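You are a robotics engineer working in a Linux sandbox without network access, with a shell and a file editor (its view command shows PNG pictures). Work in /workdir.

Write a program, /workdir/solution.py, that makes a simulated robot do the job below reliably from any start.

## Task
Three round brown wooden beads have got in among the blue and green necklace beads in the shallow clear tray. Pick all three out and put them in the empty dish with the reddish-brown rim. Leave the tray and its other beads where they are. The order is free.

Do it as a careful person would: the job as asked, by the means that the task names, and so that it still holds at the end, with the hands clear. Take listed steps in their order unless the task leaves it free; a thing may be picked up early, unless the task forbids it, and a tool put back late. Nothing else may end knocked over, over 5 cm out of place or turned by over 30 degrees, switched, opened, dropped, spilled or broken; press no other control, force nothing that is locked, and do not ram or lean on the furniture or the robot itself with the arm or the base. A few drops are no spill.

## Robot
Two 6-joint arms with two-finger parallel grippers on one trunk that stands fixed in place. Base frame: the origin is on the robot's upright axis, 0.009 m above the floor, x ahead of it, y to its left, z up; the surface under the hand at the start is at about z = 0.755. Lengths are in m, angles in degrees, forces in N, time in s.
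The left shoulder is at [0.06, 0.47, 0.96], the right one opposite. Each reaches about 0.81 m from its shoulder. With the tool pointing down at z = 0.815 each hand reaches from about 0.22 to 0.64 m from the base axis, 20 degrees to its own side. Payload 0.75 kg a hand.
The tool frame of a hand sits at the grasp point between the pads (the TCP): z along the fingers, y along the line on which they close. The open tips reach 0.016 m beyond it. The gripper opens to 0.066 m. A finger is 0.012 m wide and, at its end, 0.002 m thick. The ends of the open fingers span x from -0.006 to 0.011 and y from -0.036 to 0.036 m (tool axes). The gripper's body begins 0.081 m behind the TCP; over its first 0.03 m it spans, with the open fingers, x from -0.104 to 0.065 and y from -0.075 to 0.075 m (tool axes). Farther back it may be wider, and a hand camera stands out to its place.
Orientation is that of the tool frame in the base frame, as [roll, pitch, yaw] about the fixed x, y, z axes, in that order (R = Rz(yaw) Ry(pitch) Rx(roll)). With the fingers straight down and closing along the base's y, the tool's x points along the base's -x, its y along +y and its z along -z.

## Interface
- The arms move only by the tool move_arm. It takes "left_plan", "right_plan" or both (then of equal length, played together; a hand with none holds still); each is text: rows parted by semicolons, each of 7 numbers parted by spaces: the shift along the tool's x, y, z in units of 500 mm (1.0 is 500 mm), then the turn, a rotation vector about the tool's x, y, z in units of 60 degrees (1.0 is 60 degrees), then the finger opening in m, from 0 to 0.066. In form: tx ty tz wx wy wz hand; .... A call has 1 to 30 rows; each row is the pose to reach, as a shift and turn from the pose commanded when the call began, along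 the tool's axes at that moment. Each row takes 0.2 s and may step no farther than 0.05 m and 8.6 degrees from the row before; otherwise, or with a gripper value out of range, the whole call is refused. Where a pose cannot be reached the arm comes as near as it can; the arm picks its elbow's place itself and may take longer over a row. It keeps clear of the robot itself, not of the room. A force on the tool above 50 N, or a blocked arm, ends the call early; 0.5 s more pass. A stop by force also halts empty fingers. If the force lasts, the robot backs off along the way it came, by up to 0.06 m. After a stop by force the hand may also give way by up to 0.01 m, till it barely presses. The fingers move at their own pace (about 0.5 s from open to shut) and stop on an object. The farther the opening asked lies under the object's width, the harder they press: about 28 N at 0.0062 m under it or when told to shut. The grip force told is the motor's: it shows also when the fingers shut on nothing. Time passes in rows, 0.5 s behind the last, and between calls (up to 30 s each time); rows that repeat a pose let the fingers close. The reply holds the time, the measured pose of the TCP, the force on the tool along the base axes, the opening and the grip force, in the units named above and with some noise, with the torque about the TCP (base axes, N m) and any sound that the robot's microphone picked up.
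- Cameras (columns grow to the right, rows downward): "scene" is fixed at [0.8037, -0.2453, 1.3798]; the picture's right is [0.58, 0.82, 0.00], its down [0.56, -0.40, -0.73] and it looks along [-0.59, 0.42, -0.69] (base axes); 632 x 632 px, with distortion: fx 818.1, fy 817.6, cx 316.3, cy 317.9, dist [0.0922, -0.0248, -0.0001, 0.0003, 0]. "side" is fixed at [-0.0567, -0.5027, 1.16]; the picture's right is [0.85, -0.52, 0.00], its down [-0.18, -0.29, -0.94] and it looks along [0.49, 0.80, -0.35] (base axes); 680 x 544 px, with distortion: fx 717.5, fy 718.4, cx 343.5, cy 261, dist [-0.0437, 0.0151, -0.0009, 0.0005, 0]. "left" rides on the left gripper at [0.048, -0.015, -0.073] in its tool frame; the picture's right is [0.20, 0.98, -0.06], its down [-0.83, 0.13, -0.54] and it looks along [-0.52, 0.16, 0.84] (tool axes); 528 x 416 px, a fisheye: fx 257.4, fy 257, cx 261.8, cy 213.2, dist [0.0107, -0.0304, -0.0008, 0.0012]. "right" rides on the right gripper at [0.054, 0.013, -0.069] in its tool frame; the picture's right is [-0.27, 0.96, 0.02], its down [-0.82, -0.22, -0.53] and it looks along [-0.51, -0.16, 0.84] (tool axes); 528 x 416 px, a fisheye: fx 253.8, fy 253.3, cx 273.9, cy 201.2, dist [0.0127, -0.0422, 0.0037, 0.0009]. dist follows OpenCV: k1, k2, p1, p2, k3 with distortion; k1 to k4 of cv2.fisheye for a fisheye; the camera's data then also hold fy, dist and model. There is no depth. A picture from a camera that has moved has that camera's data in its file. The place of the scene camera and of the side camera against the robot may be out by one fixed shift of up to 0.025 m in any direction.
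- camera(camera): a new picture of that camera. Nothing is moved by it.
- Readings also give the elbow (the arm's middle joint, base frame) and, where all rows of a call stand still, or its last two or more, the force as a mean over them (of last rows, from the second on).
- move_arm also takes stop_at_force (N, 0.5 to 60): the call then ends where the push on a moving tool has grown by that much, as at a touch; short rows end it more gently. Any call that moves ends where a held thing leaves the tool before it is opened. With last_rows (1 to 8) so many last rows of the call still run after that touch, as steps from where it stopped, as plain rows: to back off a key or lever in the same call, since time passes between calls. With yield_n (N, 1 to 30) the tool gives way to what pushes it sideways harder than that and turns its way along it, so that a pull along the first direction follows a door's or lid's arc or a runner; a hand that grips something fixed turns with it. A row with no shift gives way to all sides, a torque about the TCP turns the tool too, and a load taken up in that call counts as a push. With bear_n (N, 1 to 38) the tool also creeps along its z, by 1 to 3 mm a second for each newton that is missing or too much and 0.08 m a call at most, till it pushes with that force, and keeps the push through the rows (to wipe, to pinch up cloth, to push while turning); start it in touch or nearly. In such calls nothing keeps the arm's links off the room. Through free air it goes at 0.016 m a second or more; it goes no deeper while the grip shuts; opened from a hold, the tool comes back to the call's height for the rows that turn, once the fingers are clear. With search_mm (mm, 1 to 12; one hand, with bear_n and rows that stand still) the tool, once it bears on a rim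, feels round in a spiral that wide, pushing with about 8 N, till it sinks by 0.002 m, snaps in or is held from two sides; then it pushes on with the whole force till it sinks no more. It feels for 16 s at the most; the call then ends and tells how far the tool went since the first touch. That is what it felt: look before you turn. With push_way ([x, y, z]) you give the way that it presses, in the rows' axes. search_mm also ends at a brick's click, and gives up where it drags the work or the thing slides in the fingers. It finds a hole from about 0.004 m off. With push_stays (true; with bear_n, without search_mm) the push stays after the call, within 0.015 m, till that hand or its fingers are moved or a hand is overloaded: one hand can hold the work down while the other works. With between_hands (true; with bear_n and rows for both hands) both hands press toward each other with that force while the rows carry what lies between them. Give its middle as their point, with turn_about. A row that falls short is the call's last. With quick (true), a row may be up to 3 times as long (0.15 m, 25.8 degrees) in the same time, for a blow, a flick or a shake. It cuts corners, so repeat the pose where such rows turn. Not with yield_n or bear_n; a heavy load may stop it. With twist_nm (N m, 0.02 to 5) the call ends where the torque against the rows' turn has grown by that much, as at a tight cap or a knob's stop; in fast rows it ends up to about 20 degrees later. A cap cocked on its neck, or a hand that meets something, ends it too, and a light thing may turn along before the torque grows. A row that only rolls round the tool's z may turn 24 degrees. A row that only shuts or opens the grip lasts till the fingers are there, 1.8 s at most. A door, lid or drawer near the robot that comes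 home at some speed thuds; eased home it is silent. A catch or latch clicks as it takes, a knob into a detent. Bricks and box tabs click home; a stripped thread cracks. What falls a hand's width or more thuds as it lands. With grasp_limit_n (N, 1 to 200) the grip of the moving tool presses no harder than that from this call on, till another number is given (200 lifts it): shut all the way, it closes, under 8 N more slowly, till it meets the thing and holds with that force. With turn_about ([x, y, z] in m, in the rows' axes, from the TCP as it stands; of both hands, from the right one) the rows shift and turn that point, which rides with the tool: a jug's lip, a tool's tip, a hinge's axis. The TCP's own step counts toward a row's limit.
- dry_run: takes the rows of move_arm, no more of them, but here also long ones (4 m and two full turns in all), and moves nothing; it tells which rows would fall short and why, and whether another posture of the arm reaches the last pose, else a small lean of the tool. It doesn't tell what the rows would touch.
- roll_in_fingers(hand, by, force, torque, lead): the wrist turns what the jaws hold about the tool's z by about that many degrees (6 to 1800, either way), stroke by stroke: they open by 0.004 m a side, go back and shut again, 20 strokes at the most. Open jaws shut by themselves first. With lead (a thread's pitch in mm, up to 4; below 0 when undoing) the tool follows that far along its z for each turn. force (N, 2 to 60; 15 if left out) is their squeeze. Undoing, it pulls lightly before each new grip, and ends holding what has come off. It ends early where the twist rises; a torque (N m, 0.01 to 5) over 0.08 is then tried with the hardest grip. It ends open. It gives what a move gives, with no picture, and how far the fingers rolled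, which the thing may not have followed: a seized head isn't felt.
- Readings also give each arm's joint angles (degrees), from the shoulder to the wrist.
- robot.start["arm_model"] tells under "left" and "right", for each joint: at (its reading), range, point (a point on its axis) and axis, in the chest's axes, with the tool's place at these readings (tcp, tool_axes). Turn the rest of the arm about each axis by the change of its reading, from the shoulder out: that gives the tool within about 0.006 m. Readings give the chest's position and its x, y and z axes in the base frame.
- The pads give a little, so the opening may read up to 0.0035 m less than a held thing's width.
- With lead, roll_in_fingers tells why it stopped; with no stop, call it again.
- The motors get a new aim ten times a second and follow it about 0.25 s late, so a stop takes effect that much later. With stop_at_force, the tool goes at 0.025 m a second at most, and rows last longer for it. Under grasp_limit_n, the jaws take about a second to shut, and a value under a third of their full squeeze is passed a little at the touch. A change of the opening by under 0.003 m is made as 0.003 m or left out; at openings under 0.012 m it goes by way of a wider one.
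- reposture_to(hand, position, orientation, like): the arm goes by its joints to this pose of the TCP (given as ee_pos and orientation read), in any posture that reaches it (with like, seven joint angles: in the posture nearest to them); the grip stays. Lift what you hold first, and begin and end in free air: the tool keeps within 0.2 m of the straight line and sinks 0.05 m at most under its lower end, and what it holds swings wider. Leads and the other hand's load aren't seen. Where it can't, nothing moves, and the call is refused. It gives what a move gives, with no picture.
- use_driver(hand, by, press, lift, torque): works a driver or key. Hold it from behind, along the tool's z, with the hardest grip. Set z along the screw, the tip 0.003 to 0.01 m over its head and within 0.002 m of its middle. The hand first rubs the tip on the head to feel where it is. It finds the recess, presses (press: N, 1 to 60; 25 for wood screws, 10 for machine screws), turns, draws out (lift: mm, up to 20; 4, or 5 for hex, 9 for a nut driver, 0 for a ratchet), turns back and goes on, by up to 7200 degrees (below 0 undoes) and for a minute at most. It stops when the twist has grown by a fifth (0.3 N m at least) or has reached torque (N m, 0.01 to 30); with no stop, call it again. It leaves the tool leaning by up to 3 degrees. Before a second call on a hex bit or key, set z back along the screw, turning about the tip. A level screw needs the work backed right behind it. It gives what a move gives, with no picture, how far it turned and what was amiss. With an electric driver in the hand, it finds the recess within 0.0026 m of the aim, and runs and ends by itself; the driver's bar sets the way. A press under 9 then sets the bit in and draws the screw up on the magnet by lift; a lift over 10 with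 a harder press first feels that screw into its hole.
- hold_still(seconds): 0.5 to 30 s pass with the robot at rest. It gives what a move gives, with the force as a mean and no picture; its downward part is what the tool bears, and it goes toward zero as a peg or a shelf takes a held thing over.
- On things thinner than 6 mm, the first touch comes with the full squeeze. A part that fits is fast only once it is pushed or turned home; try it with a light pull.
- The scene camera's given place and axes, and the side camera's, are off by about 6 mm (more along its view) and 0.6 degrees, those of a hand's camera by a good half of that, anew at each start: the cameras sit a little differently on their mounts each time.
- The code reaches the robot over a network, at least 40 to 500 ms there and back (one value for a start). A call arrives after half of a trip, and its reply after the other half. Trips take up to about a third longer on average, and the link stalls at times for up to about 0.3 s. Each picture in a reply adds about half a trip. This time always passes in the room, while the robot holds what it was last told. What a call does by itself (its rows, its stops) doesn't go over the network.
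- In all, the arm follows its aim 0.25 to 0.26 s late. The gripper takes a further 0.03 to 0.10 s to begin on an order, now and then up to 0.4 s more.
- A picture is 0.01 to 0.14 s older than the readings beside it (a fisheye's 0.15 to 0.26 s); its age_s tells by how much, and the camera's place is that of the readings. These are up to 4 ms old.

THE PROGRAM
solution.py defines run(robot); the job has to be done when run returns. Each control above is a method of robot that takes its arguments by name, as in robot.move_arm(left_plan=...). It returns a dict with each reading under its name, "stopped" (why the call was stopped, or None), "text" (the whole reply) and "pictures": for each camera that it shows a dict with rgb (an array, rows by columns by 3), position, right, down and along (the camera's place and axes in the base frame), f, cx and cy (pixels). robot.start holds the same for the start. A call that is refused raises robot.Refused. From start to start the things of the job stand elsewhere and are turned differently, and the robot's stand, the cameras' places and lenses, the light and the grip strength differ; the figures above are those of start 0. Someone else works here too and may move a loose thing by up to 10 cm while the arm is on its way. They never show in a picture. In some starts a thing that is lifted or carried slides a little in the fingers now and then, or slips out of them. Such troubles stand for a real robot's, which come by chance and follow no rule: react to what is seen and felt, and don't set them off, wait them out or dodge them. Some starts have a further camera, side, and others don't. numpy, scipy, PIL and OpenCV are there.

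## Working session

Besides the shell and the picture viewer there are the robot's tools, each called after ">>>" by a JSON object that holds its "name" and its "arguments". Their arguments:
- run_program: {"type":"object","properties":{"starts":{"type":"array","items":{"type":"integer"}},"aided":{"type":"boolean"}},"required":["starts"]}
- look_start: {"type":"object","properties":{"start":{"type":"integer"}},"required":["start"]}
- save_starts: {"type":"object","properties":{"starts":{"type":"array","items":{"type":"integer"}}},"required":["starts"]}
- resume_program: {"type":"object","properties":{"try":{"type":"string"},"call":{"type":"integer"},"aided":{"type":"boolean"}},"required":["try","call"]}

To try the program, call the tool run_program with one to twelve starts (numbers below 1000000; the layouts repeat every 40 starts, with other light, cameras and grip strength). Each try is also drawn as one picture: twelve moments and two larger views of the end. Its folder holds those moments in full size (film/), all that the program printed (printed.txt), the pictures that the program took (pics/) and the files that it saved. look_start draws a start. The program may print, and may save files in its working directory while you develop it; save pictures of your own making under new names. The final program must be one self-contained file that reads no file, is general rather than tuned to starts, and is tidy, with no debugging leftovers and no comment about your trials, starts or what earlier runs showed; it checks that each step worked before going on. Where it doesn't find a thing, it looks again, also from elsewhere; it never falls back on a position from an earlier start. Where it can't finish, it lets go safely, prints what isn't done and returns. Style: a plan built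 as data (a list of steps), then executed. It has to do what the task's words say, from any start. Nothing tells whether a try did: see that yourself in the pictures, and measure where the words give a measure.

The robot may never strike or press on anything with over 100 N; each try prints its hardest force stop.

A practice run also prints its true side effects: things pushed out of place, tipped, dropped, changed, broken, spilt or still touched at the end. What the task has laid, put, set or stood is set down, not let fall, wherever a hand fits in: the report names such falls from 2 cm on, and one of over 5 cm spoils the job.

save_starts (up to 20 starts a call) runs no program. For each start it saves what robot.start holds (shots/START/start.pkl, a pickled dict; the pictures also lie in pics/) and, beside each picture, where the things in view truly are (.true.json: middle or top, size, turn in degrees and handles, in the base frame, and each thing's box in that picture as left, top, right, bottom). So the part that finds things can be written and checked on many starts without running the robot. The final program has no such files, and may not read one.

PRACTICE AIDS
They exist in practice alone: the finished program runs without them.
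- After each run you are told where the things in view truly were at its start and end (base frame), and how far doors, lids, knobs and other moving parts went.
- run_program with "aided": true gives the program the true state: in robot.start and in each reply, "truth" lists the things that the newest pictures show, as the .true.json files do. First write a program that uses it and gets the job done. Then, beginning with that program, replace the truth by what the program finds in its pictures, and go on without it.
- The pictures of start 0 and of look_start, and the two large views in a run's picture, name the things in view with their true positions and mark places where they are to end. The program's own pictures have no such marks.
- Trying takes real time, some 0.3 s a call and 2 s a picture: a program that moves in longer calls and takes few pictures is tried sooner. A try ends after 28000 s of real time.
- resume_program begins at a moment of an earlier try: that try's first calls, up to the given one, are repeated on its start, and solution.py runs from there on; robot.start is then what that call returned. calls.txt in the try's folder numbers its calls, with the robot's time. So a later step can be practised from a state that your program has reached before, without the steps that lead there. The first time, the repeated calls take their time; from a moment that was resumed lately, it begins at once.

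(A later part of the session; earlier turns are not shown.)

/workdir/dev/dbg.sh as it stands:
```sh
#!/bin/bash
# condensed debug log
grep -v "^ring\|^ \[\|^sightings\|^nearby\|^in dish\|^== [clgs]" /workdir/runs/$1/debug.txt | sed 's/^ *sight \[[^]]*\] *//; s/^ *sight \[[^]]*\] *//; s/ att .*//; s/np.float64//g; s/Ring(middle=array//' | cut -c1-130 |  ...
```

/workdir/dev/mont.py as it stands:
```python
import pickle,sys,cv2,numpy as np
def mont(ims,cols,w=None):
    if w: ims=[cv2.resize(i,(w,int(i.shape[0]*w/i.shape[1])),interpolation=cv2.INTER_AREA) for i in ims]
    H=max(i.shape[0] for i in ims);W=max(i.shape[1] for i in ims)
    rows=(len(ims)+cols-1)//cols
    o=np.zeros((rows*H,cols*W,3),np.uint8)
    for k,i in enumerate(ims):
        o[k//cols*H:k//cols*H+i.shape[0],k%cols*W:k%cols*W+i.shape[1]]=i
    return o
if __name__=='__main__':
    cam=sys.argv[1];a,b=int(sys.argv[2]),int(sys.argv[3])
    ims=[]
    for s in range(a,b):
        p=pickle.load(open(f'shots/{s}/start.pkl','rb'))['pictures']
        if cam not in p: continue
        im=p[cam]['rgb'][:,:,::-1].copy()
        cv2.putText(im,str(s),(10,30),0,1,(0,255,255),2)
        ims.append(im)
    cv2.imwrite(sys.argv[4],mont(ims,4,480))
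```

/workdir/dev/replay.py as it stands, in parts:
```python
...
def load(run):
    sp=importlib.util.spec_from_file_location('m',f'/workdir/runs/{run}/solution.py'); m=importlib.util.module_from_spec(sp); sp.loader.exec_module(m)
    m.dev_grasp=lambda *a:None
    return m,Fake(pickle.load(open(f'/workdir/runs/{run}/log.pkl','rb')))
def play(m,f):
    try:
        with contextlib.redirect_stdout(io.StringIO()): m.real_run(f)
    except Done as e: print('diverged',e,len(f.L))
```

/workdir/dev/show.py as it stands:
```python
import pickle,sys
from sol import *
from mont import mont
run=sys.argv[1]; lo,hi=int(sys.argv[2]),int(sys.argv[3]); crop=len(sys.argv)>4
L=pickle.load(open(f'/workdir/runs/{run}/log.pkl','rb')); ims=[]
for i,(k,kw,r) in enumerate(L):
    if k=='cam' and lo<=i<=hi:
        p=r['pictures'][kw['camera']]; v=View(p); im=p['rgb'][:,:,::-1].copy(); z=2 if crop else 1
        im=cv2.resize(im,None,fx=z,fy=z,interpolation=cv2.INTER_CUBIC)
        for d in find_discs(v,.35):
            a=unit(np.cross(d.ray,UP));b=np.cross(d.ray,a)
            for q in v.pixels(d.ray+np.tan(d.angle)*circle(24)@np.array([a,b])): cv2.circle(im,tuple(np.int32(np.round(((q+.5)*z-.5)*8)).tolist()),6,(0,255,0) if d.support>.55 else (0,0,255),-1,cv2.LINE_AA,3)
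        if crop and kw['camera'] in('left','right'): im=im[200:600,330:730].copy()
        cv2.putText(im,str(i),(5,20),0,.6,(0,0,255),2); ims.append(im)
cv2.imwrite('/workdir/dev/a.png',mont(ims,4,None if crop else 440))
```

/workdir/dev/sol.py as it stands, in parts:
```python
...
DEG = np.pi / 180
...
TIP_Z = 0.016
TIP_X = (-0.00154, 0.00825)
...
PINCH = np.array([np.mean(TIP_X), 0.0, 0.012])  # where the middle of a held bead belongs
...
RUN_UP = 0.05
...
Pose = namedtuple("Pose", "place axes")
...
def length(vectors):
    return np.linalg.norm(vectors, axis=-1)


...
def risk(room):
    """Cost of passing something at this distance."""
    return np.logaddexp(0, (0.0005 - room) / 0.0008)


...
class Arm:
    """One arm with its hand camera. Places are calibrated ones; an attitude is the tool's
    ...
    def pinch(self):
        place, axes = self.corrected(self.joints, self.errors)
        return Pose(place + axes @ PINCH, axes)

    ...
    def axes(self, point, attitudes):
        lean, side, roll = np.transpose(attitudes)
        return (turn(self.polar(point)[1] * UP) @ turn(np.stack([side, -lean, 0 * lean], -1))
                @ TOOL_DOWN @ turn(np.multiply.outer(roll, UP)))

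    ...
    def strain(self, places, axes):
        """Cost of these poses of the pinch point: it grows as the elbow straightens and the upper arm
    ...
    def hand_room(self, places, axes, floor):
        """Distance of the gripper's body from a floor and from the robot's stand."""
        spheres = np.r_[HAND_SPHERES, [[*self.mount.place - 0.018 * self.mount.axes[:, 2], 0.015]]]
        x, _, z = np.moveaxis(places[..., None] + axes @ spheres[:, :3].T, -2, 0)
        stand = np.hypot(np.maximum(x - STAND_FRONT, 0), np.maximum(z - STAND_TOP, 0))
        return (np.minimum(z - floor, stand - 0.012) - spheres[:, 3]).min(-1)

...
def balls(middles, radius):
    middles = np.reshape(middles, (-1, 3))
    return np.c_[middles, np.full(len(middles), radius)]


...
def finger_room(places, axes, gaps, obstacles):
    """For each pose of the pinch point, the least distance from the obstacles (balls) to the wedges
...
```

View /workdir/dev/a.png

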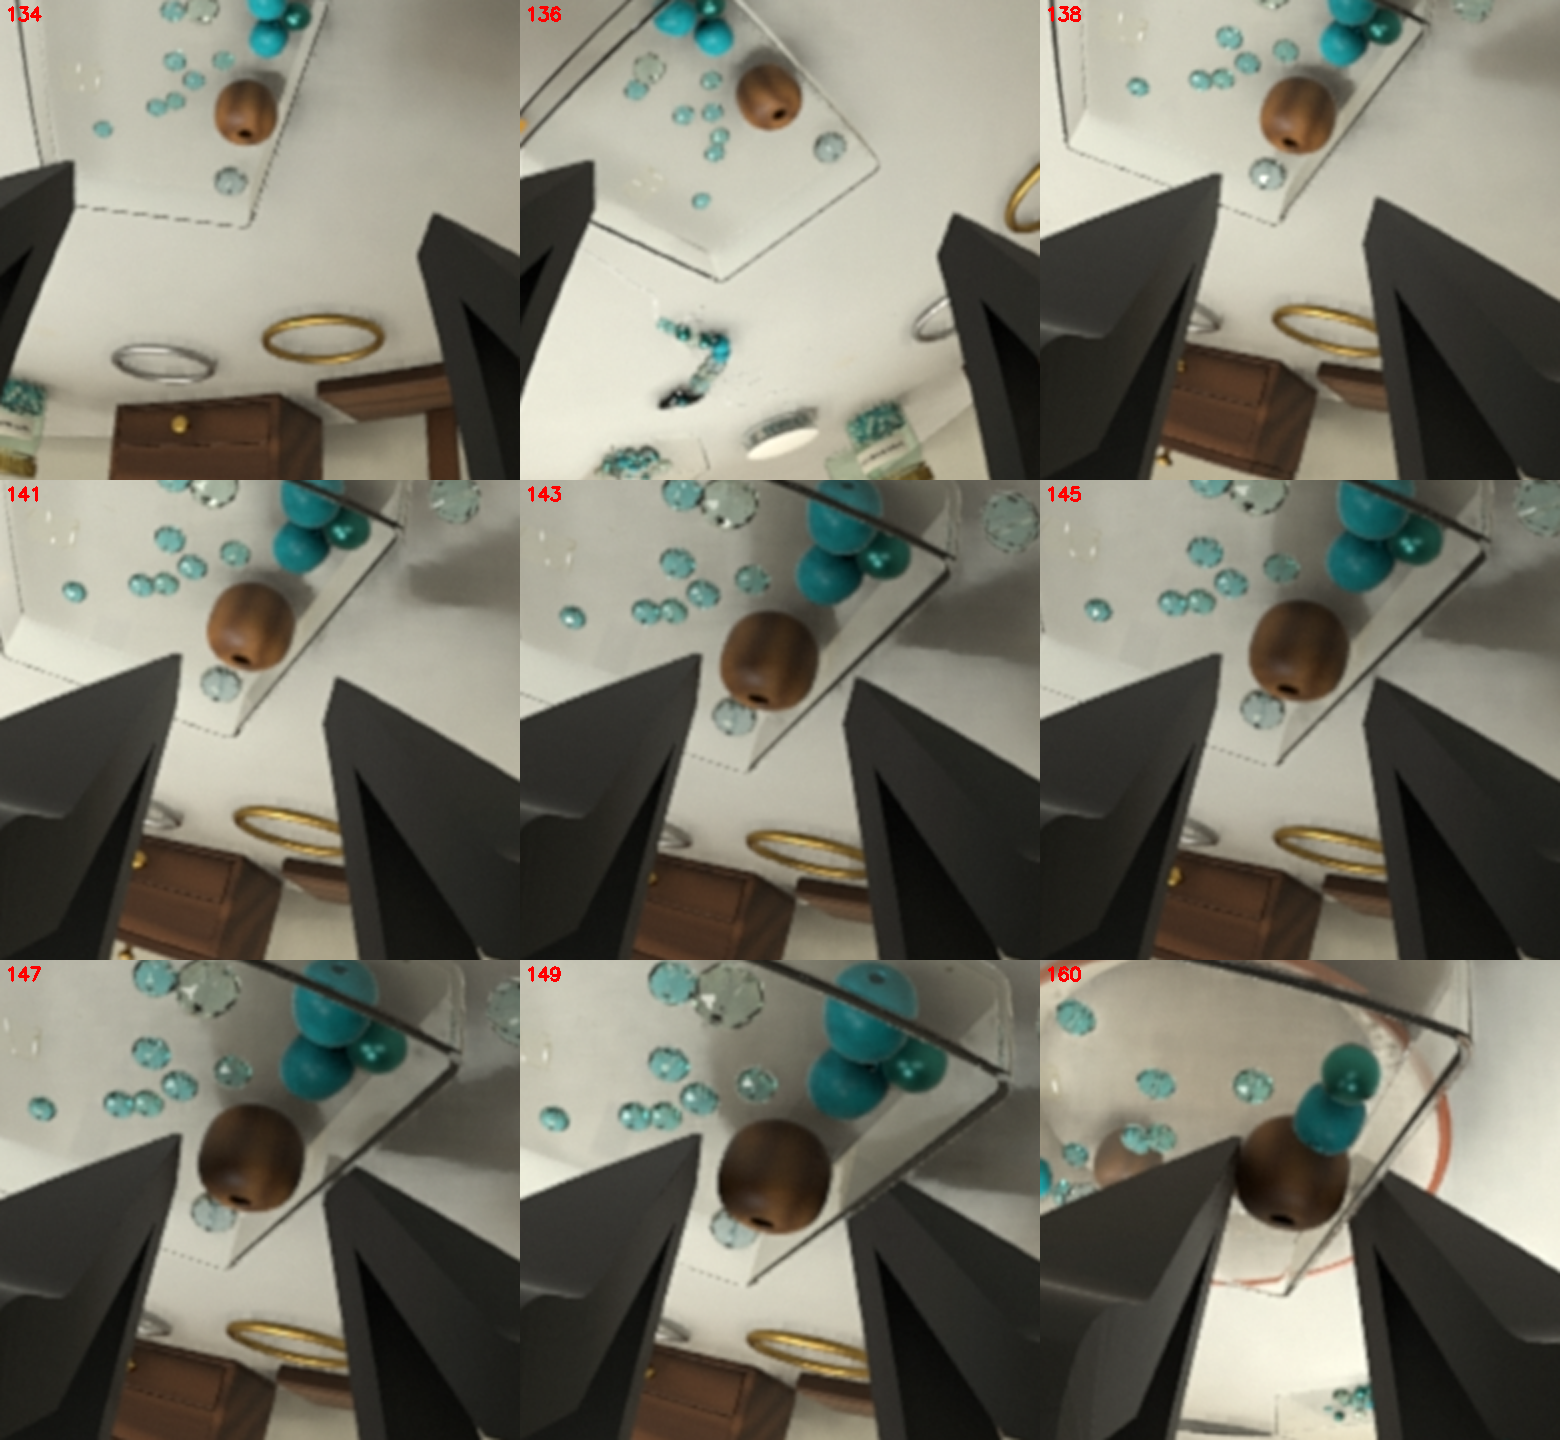

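View /workdir/runs/025_start700004/survey3.jpg

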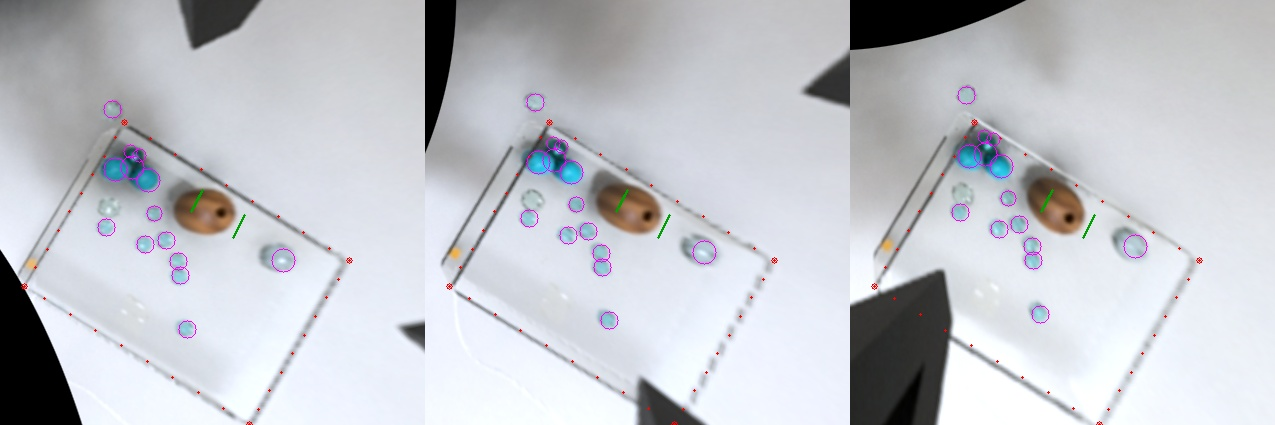

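```bash
cd /workdir/dev; cat replay.py build.py ed.py; grep -h "^gap\|^fit\|w [0-9]" /workdir/runs/*/debug.txt | grep -o "w [0-9.]*\|^gap [0-9.]*" | awk '/^w/{w=$2} /^gap/{if($2>12)print $2-w}' | sort -n | awk '{printf "%.1f ", $1}'; echo; ./dbg.sh 025_start700032
```

```text
import pickle,importlib.util,io,contextlib,os
class Done(Exception): pass
class Fake:
    class Refused(Exception): pass
    def __init__(s,L): s.L,s.i,s.start=L,0,L[0][2]
    def nxt(s,k):
        s.i+=1
        if s.i>=len(s.L) or s.L[s.i][0]!=k: raise Done(s.i)
        return s.L[s.i][2]
    def move_arm(s,**kw): return s.nxt('move')
    def camera(s,**kw): return s.nxt('cam')
def load(run):
    sp=importlib.util.spec_from_file_location('m',f'/workdir/runs/{run}/solution.py'); m=importlib.util.module_from_spec(sp); sp.loader.exec_module(m)
    m.dev_grasp=lambda *a:None
    return m,Fake(pickle.load(open(f'/workdir/runs/{run}/log.pkl','rb')))
def play(m,f):
    try:
        with contextlib.redirect_stdout(io.StringIO()): m.real_run(f)
    except Done as e: print('diverged',e,len(f.L))
import sys,glob,re
final=len(sys.argv)>1 and sys.argv[1]=='final'
parts=sorted(glob.glob('/workdir/dev/src/[1-5]_*.py'))
t=''.join(open(p).read() for p in parts)
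clean=''.join(l for l in t.splitlines(True) if not l.rstrip().endswith('# DEV'))
dev=t+open('/workdir/dev/src/9_dev.py').read()
if 'inject' in sys.argv: dev+=open('/workdir/dev/src/8_inject.py').read()
open('/workdir/dev/sol.py','w').write(dev)
if not (len(sys.argv)>1 and sys.argv[1]=='offline'):
    open('/workdir/solution.py','w').write(clean if final else dev)
def sub(p,*pairs):
    p='/workdir/dev/src/'+p
    t=open(p).read()
    for a,b in zip(pairs[::2],pairs[1::2]):
        assert t.count(a)==1,(p,a,t.count(a))
        t=t.replace(a,b)
    open(p,'w').write(t)
def between(p,a,b,new):
    p='/workdir/dev/src/'+p
    t=open(p).read()
    assert t.count(a)==1,(a,t.count(a))
    i=t.index(a); j=t.index(b,i+1)
    open(p,'w').write(t[:i]+new+t[j:])
-1.6 -1.5 -1.4 -1.3 -1.2 -1.2 -1.2 -1.1 -1.1 -1.1 -1.0 -1.0 -1.0 -1.0 -1.0 -1.0 -1.0 -1.0 -1.0 -1.0 -1.0 -1.0 -0.9 -0.9 -0.9 -0.9 -0.9 -0.9 -0.9 -0.9 -0.9 -0.9 -0.9 -0.9 -0.9 -0.9 -0.9 -0.9 -0.9 -0.9 -0.9 -0.9 -0.9 -0.9 -0.9 -0.9 -0.9 -0.8 -0.8 -0.8 -0.8 -0.8 -0.8 -0.8 -0.8 -0.8 -0.8 -0.8 -0.8 -0.8 -0.8 -0.8 -0.8 -0.8 -0.8 -0.8 -0.8 -0.8 -0.8 -0.8 -0.8 -0.8 -0.8 -0.7 -0.7 -0.7 -0.7 -0.7 -0.7 -0.7 -0.7 -0.7 -0.7 -0.7 -0.7 -0.7 -0.7 -0.7 -0.7 -0.7 -0.7 -0.7 -0.7 -0.7 -0.7 -0.7 -0.7 -0.7 -0.7 -0.6 -0.6 -0.6 -0.6 -0.6 -0.6 -0.6 -0.6 -0.6 -0.6 -0.6 -0.6 -0.6 -0.6 -0.6 -0.6 -0.6 -0.6 -0.6 -0.6 -0.6 -0.6 -0.6 -0.6 -0.6 -0.6 -0.6 -0.6 -0.6 -0.6 -0.6 -0.5 -0.5 -0.5 -0.5 -0.5 -0.5 -0.5 -0.5 -0.5 -0.5 -0.5 -0.5 -0.5 -0.5 -0.5 -0.5 -0.5 -0.5 -0.5 -0.5 -0.5 -0.5 -0.5 -0.5 -0.5 -0.5 -0.5 -0.5 -0.5 -0.5 -0.4 -0.4 -0.4 -0.4 -0.4 -0.4 -0.4 -0.4 -0.4 -0.4 -0.4 -0.4 -0.4 -0.4 -0.4 -0.4 -0.4 -0.4 -0.4 -0.4 -0.4 -0.4 -0.3 -0.3 -0.3 -0.3 -0.3 -0.3 -0.3 -0.3 -0.3 -0.3 -0.3 -0.2 -0.2 -0.2 -0.2 -0.2 -0.2 -0.2 -0.2 -0.2 -0.2 -0.2 -0.2 -0.2 -0.1 -0.1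 -0.1 -0.0 -0.0 -0.0 0.0 0.0 0.1 0.1 0.1 0.1 0.1 0.1 0.2 0.2 0.2 0.2 0.2 0.2 0.2 0.3 0.3 0.4 0.5 0.5 0.6 0.6 0.7 0.7 0.8 0.9 1.0 1.4 
group [0.6896 0.1797 0.812 ] dish ([ 0.526, -0.138,  0.827]), radius=(0.054799999999999995), score=0.35171282291412354)
arm left [(0.756), (0.935)]
finger fits [[-0.3633  0.3857  0.1883 -8.2896 -0.826   3.9986]
fit [[0.6799 0.2067 0.7804]
== inspect the dish 17
dish [ 0.5138 -0.1314  0.7918] scatter 0.07
fit [[0.661  0.1525 0.7801]
tray score 0.60 small 20
grasp cost 3.25 [ 28. -12. -40.] [2. 0. 0.] open 22.1
grasp cost 2.93 [ 24. -18.  50.] [2. 0. 0.] open 26.7
grasp cost 0.66 [36. -6. 20.] [0. 0. 0.] open 26.7
room [5.0, 2.6, 1000.0]
0.03 [ 2.5 -1.4 1.6] 0.015 [-3.1 1. 0.2] 0.015 [-0.7 0.6 -0.4] 0.007 [ 0.6 -0.2 -0.6] 0.0 [-1.3 -0.1 -0.3] gap 17.7
spot [-11.1822   0.     -11.6279] [ 52.  -6. -30.]
11.5 9.3 9.2 9.3 9.4 9.6 dish [ 0.5116 -0.121   0.7923] scatter 0.14
fit [[0.6613 0.1525 0.7802]
tray score 0.60 small 20
grasp cost 2.52 [ 28.  -6. -40.] [2. 0. 0.] open 21.9
grasp cost 3.18 [24. -0. 40.] [2. 0. 0.] open 21.9
room [-0.4, 3.9, 1000.0]
0.03 [ 1.2 -1.2 -0. ] 0.015 [ 0.7 0.4 -1.7] 0.007 [ 0.2 0.3 -0.2] 0.0 [-0.8 -1.4 1.2] gap 18.7
spot [  9.6076  23.1947 -11.7431] [ 44.  -6. -30.]
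12.5 12.7 7.2 7.2 7.4 7.3 7.0 dish [ 0.5006 -0.1027  0.7929] scatter 0.15
fit [[0.6793 0.208  0.7813]] w 18.43 [-1.2186  0.1265  0.1426  4.7512  1.6593 -1.547 ] [-0.4309 -0.2241 -0.0246] scatter 0.28
tray score 0.59 small 27
grasp cost 2.41 [24.  0. 40.] [2. 0. 0.] open 21.8
room [1.9, -0.3, 1000.0]
0.03 [ 2.9 -1.6 1.1] 0.015 [-2.3 1.5 0.4] 0.015 [ 1.6 -1.1 -0. ] 0.015 [-1.9 1. -0.7] 0.015 [-0.4 0. -0.8] 0.007 [ 0.8 -0.5 0.3] 0.0 [ 1.6 -0.3 0.9] gap 18.2
spot [-23.1964  -9.6083 -11.7834] [ 38.  -6. -15.]
5.5 3.2 2.9 3.1 dish [ 0.503  -0.1043  0.7922] scatter 0.41
== withdraw 154
Done: all three wooden beads lie in the dish.
```

```bash
cd /workdir/dev; grep -n "^==" /workdir/runs/025_start700032/debug.txt | tr '\n' ' '; python - <<'E'
import pickle,numpy as np
np.set_printoptions(precision=4,suppress=True,linewidth=200)
L=pickle.load(open('/workdir/runs/025_start700032/log.pkl','rb'))
for i,(k,kw,r) in enumerate(L):
    if 50<=i<=70 or 92<=i<=112:
        d=[t for t in r.get('truth',[]) if 'sorting' in str(t)]
        print(i,k,r.get('left_ee_pos'),r.get('left_contact_force'),r.get('left_finger_gap'),[ (t.get('middle') or t.get('top')) for t in d][:1] if k=='cam' else '', list(r['pictures']))
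E
python show.py 025_start700032 50 112
```

```text
1:== locate 0 4:== choose the arm 0 6:== calibrate 2 15:== inspect the dish 17 20:== survey 21 27:== choose a grasp 29 32:== close in 29 38:== grip 41 40:== lift 43 41:== carry 45 44:== lower 51 51:== let go 60 52:== confirm 62 57:== survey 65 63:== choose a grasp 73 67:== close in 73 72:== grip 83 74:== lift 85 75:== carry 87 78:== lower 93 86:== let go 103 87:== confirm 105 92:== survey 108 97:== choose a grasp 116 100:== close in 116 108:== grip 132 110:== lift 134 111:== carry 136 114:== lower 142 119:== let go 149 120:== confirm 151 125:== withdraw 154 50 move [0.5407, -0.0861, 0.8311] [6.9, -6.6, 3.1] 0.0177  []
51 move [0.496, -0.1354, 0.8379] [-18.0, 23.0, 5.4] 0.0177  []
52 cam None None None [[0.524, -0.128, 0.777]] ['left']
53 move [0.495, -0.1299, 0.8074] [6.6, -8.8, 4.5] 0.0177  []
54 move [0.495, -0.1295, 0.8065] [4.8, -6.7, 5.0] 0.0177  []
55 move [0.4949, -0.1293, 0.8044] [4.8, -5.7, 5.2] 0.0177  []
56 move [0.4952, -0.1294, 0.8043] [-9.1, 10.3, 10.2] 0.0177  []
57 move [0.4955, -0.1306, 0.8042] [-15.5, 15.7, 12.4] 0.0177  []
58 move [0.4957, -0.1311, 0.8043] [-5.0, 4.4, 8.9] 0.0177  []
59 move [0.4964, -0.1315, 0.8044] [-12.2, 11.4, 13.6] 0.0177  []
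60 move [0.4964, -0.1313, 0.8043] [5.9, -5.1, 3.5] 0.0177  []
61 move [0.4969, -0.1311, 0.8062] [5.1, -4.9, 3.9] 0.0255  []
62 move [0.463, -0.0745, 0.849] [12.2, -13.1, -10.7] 0.0267  []
63 move [0.4836, -0.0898, 0.8802] [-17.6, 26.9, -0.5] 0.0658  []
64 cam None None None [[0.522, -0.118, 0.777]] ['left']
65 move [0.4781, -0.0851, 0.8827] [3.2, -2.8, -6.7] 0.0658  []
66 cam None None None [[0.522, -0.118, 0.777]] ['left']
67 move [0.6427, 0.1902, 0.9033] [24.2, -11.8, -3.5] 0.0658  []
68 cam None None None [[0.522, -0.118, 0.777]] ['left']
69 move [0.6492, 0.1939, 0.8657] [-23.9, 13.0, 0.8] 0.0658  []
70 cam None None None [[0.522, -0.118, 0.777]] ['left']
92 move [0.5554, -0.0477, 0.8291] [-5.4, 6.3, 4.8] 0.0187  []
93 move [0.5196, -0.0998, 0.8399] [4.4, -3.1, 3.5] 0.0187  []
94 cam None None None [[0.522, -0.118, 0.777]] ['left']
95 move [0.5171, -0.0985, 0.8072] [-19.6, 22.2, 6.4] 0.0187  []
96 move [0.5175, -0.0994, 0.8085] [-19.2, 22.5, 7.2] 0.0187  []
97 move [0.5179, -0.0999, 0.8087] [-6.4, 8.7, 7.5] 0.0187  []
98 move [0.5173, -0.099, 0.8032] [-6.2, 7.3, 5.9] 0.0187  []
99 move [0.5179, -0.0996, 0.8031] [-17.9, 19.2, 9.3] 0.0187  []
100 move [0.5186, -0.1007, 0.8033] [5.2, -6.2, 7.0] 0.0187  []
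101 move [0.5191, -0.1011, 0.8032] [10.1, -11.4, 6.6] 0.0187  []
102 move [0.5191, -0.1013, 0.803] [-14.0, 15.5, 11.2] 0.0187  []
103 move [0.519, -0.1012, 0.803] [4.3, -4.8, 3.9] 0.0187  []
104 move [0.5186, -0.1005, 0.802] [10.3, -12.8, 2.6] 0.0265  []
105 move [0.4892, -0.054, 0.8516] [17.1, -18.8, -5.4] 0.0267  []
106 move [0.4814, -0.0804, 0.8822] [-17.3, 25.3, -1.5] 0.0658  []
107 cam None None None [[0.511, -0.099, 0.777]] ['left']
108 move [0.4717, -0.0709, 0.8882] [2.4, -2.7, -7.2] 0.0658  []
109 cam None None None [[0.511, -0.099, 0.777]] ['left']
110 move [0.6376, 0.193, 0.9012] [22.4, -11.3, -2.7] 0.0658  []
111 cam None None None [[0.511, -0.099, 0.777]] ['left']
112 move [0.6611, 0.2206, 0.8689] [1.3, -1.6, 3.0] 0.0658  []
```

```bash
cd /workdir/dev; ls /workdir/runs/*/log.pkl | sed 's/.*runs.//; s/.log.pkl//' | tr '\n' ' '; echo; grep -h "^room" /workdir/runs/01[0-9]*/debug.txt /workdir/runs/02*/debug.txt | tr -d '[],' | awk '{print $2}' | sort -n | tr '\n' ' '; cat > mk_gr.py <<'E'
import sys,pickle,copy,types,glob,os
import replay, numpy as np
os.makedirs('gr',exist_ok=True)
for run in sys.argv[1:]:
    m,f=replay.load(run); out=[]; lifts=[]
    def dg(job,grasps):
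        a=job.arm
        out.append(dict(i=f.i,hand=a.hand,errors=a.errors.copy(),mount=tuple(a.mount),beads=job.beads.copy(),width=job.width,obstacles=[o.copy() for o in job.obstacles],grasp=tuple(job.grasp),tray=tuple(job.tray),dish=tuple(job.dish),group=job.group.copy()))
    m.dev_grasp=dg
    looks={}
    ol=m.Arm.look
    def look(self):
        v=ol(self); looks[f.i]=(v.place.copy(),v.axes.copy(),tuple(self.pinch()),self.opening); return v
    m.Arm.look=look
    try: replay.play(m,f)
    except Exception as e: print(run,'ERR',repr(e))
    pickle.dump((out,looks),open(f'gr/{run}.pkl','wb')); print(run,len(out),flush=True)
E
R=$(ls /workdir/runs/01[0-8]*/log.pkl /workdir/runs/025*/log.pkl | sed 's/.*runs.//; s/.log.pkl//'); echo $R | tr ' ' '\n' | OMP_NUM_THREADS=1 xargs -P2 -n4 python mk_gr.py | tr '\n' ' '
```

```text
003_start0 004_start0 004_start31 004_start5 005_start17 005_start26 005_start3 005_start37 006_start0 007_start21 007_start32 007_start7 007_start9 008_start13 008_start2 008_start23 008_start9 009_start1 009_start27 009_start28 009_start30 009_start35 009_start38 009_start4 009_start8 010_start10 010_start12 010_start18 010_start6 011_start51 011_start54 011_start55 011_start56 011_start59 011_start60 011_start62 011_start64 011_start65 011_start69 012_start104 012_start33 012_start34 012_start36 012_start39 012_start42 012_start47 012_start75 012_start96 013_start40 013_start43 013_start45 013_start57 013_start58 013_start61 013_start66 013_start71 013_start72 013_start77 013_start94 013_start99 014_start1009 014_start150030 014_start20417 014_start27183 014_start314159 014_start333333 014_start4242 014_start517281 014_start68012 014_start770125 014_start8808 014_start912346 018_start1009 018_start123456 018_start445566 018_start600011 018_start65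 018_start770125 018_start871234 018_start98765 022_start0 022_start1 023_start19 023_start28 023_start3 025_start700004 025_start700032 
-2.4 -2.1 -0.4 -0.0 0.1 0.4 0.7 0.8 0.8 0.9 0.9 0.9 1.0 1.0 1.1 1.2 1.2 1.2 1.2 1.2 1.2 1.3 1.4 1.4 1.4 1.5 1.5 1.5 1.5 1.5 1.7 1.7 1.7 1.7 1.7 1.8 1.8 1.8 1.8 1.8 1.9 1.9 1.9 1.9 2.0 2.0 2.0 2.0 2.0 2.0 2.0 2.0 2.0 2.0 2.0 2.1 2.1 2.1 2.1 2.1 2.2 2.2 2.2 2.2 2.2 2.2 2.2 2.3 2.3 2.3 2.3 2.3 2.3 2.3 2.3 2.3 2.3 2.3 2.3 2.3 2.4 2.4 2.4 2.4 2.4 2.4 2.4 2.4 2.4 2.5 2.5 2.5 2.5 2.5 2.5 2.5 2.5 2.5 2.5 2.6 2.6 2.6 2.6 2.6 2.6 2.6 2.6 2.6 2.6 2.7 2.7 2.7 2.7 2.7 2.7 2.7 2.7 2.7 2.7 2.7 2.8 2.8 2.8 2.8 2.8 2.8 2.8 2.8 2.8 2.8 2.8 2.8 2.9 2.9 2.9 2.9 2.9 2.9 2.9 2.9 2.9 2.9 2.9 3.0 3.0 3.0 3.0 3.0 3.0 3.0 3.0 3.1 3.1 3.1 3.2 3.2 3.2 3.2 3.2 3.2 3.3 3.3 3.3 3.3 3.3 3.3 3.4 3.4 3.4 3.4 3.4 3.4 3.4 3.5 3.5 3.5 3.6 3.6 3.6 3.7 3.7 3.7 3.7 3.8 3.9 3.9 3.9 3.9 3.9 4.0 4.1 4.1 4.1 4.1 4.1 4.1 4.1 4.3 4.3 4.4 4.4 4.5 4.5 4.6 4.7 4.8 5.0 5.1 5.5 5.7 5.7 5.7 6.0 6.2 6.3 6.8 7.0 7.5 7.6 8.1 11.0 11.0 14.3 19.1 1000.0 1000.0 1000.0 1000.0 1000.0 1000.0 1000.0 1000.0 011_start51 3 diverged 220 355 010_start10 6 011_start54 3 diverged 41 328 010_start12 1 011_start55 3 diverged 193 325 010_start18 6 011_start56 4 011_start59 3 diverged 170 316 010_start6 5 011_start60 3 011_start65 3 011_start62 3 011_start69 3 012_start104 3 012_start33 3 011_start64 5 012_start34 3 012_start47 3 012_start36 3 012_start75 3 012_start39 3 012_start96 3 012_start42 3 013_start40 3 013_start43 3 013_start61 3 013_start45 3 013_start66 3 013_start57 3 013_start71 3 013_start58 3 013_start72 3 013_start77 3 014_start150030 3 013_start94 3 014_start20417 3 013_start99 3 014_start27183 3 014_start1009 3 014_start333333 3 014_start314159 3 014_start4242 3 014_start517281 3 014_start68012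 3 014_start770125 16 018_start123456 3 014_start8808 3 018_start445566 3 014_start912346 3 018_start600011 3 018_start1009 3 018_start65 3 018_start770125 3 025_start700032 3 018_start871234 3 018_start98765 3 025_start700004 3 
```

```bash
cd /workdir/dev; cat > t_gr.py <<'E'
import pickle,glob,types,sys
from sol import *
def table(arm,bead,width,obstacles):
    attitudes = np.mgrid[-28:57:4, -30:31:6, -120:121:10].reshape(3, -1).T * DEG
    axes = arm.axes(bead, attitudes)
    room = arm.hand_room(bead, axes, bead[2])
    awk = attitudes ** 2 @ (0.35, 0.35, 0.015) + axes[:, 2, 1] ** 2 + risk(room / 8)
    able = np.isfinite(arm.strain(bead, axes) + arm.strain(bead - RUN_UP * axes[..., 2], axes)) & (room > 0)
    if not able.any(): return None
    awk, axes, attitudes = awk[able], axes[able], attitudes[able]; rows=[]
    for across, deeper, margin in product((-0.002, 0, 0.002), (0, 0.0015), (0.0017, 0.0028, 0.004)):
        offset, opening = np.array([across, 0, -deeper]), width + 2 * margin
        places = bead - axes @ offset
        tips = np.array(list(product(TIP_X, (-opening / 2, opening / 2), [TIP_Z]))) - PINCH
        floor_room = places[:, 2] + (axes[:, 2] @ tips.T).min(1) - bead[2] + width / 2
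        costs = awk + 0.5 * risk(floor_room) + 2 * risk(margin) + 50 * abs(across) - 70 * deeper
        costs += np.maximum(arm.strain(places, axes), arm.strain(places - RUN_UP * axes[..., 2], axes))
        rs=[finger_room(places, axes, (width, opening), g) for g in obstacles]
        r0=finger_room(places, axes, (0, opening), obstacles[0])
        rows.append(np.c_[costs,np.transpose(rs),r0,attitudes/DEG,np.tile([across,deeper,margin],(len(costs),1))])
    t=np.concatenate(rows); return t[np.isfinite(t[:,0])].astype(np.float32)
if __name__=='__main__':
  res=[]
  for p in sorted(glob.glob('gr/*.pkl'))[int(sys.argv[1])::2]:
    run=p[3:-4]
    if run.startswith('010') or run=='014_start770125': continue
    out,_=pickle.load(open(p,'rb')); st=pickle.load(open(f'/workdir/runs/{run}/log.pkl','rb'))[0][2]
    for k,d in enumerate(out):
        arm=Arm(types.SimpleNamespace(start=st),d['hand']); arm.errors[:6]=d['errors'][:6]; arm.mount=Pose(*d['mount'])
        bead=d['grasp'][1]; others=[b for b in d['beads'] if length(b-bead)>1e-6]
        t=table(arm,bead,d['width'],[d['obstacles'][0],d['obstacles'][1],balls(others,d['width']/2)])
        if t is None: continue
        c=t[:,0]+risk(t[:,1:4]).sum(1)
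        t=t[c<c.min()+8]
        res.append((run,k,t))
  pickle.dump(res,open(f'gr_{sys.argv[1]}.pk','wb'))
E
(OMP_NUM_THREADS=1 python t_gr.py 0 & OMP_NUM_THREADS=1 python t_gr.py 1; wait); cat > t_gr2.py <<'E'
import pickle
from sol import *
np.set_printoptions(precision=1)
res=sorted(pickle.load(open('gr_0.pk','rb'))+pickle.load(open('gr_1.pk','rb')),key=lambda r:r[:2])
for run,k,t in res:
    old=t[:,0]+risk(t[:,1:4]).sum(1); new=t[:,0]+risk(t[:,2:4]).sum(1)+2*risk(t[:,4])
    pinch=t[:,4]<-0.003
    if old.min()>1.5:
        i,j=old.argmin(),new.argmin()
        print(run,k,'old %.1f'%old[i],t[i,1:5]*1e3,'pinch %.1f'%(old[pinch].min() if pinch.any() else 99),'| new %.1f'%new[j],t[j,1:5]*1e3,t[j,5:8],'pinch %.1f'%(new[pinch].min() if pinch.any() else 99))
E
python t_gr2.py
```

```text
011_start51 1 old 1.8 [6.8 1.4 1.6 6.8] pinch 6.7 | new 1.8 [6.8 1.4 1.6 6.8] [ 36. -18.  60.] pinch 11.1
012_start47 0 old 2.0 [ 0.1 13.   6.4  0.1] pinch 4.8 | new 3.0 [ 0.1 13.   6.4  0.1] [ 24.  -6. -10.] pinch 9.3
012_start47 2 old 2.0 [   1.9    0.9 1000.     1.9] pinch 6.0 | new 2.2 [   1.9    0.9 1000.     1.9] [ 44.  12. -20.] pinch 10.4
013_start72 2 old 1.5 [   0.4    7.4 1000.     0.4] pinch 4.5 | new 2.3 [   0.4    7.4 1000.     0.4] [   4.  -30. -100.] pinch 8.9
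014_start1009 0 old 1.8 [1.  0.6 2.7 1. ] pinch 5.5 | new 2.2 [1.4 0.6 3.5 1.4] [32.  6. 10.] pinch 9.9
014_start1009 2 old 1.7 [   2.6    6.5 1000.     2.6] pinch 6.3 | new 1.8 [   2.6    6.5 1000.     2.6] [  40.  -12. -120.] pinch 10.7
018_start1009 2 old 2.3 [   2.4    5.1 1000.     2.3] pinch 6.9 | new 2.4 [   2.4    5.1 1000.     2.3] [  44.  -12. -120.] pinch 11.4
018_start600011 1 old 1.7 [7.6 1.6 2.9 7.6] pinch 6.7 | new 1.7 [7.6 1.6 2.9 7.6] [  32.  -12. -120.] pinch 11.1
025_start700004 2 old 4.6 [   0.9   -1.3 1000.     0.9] pinch 5.6 | new 5.0 [   2.5   -1.6 1000.     2.5] [ 32.  12. -90.] pinch 10.7
025_start700032 1 old 2.5 [  -0.4    3.9 1000.    -0.4] pinch 4.8 | new 3.6 [  -0.     2.7 1000.    -0. ] [ 28. -12. -40.] pinch 9.2
025_start700032 2 old 2.4 [   1.9   -0.3 1000.     1.9] pinch 5.8 | new 2.6 [   1.9   -0.3 1000.     1.9] [24.  0. 40.] pinch 10.3
```

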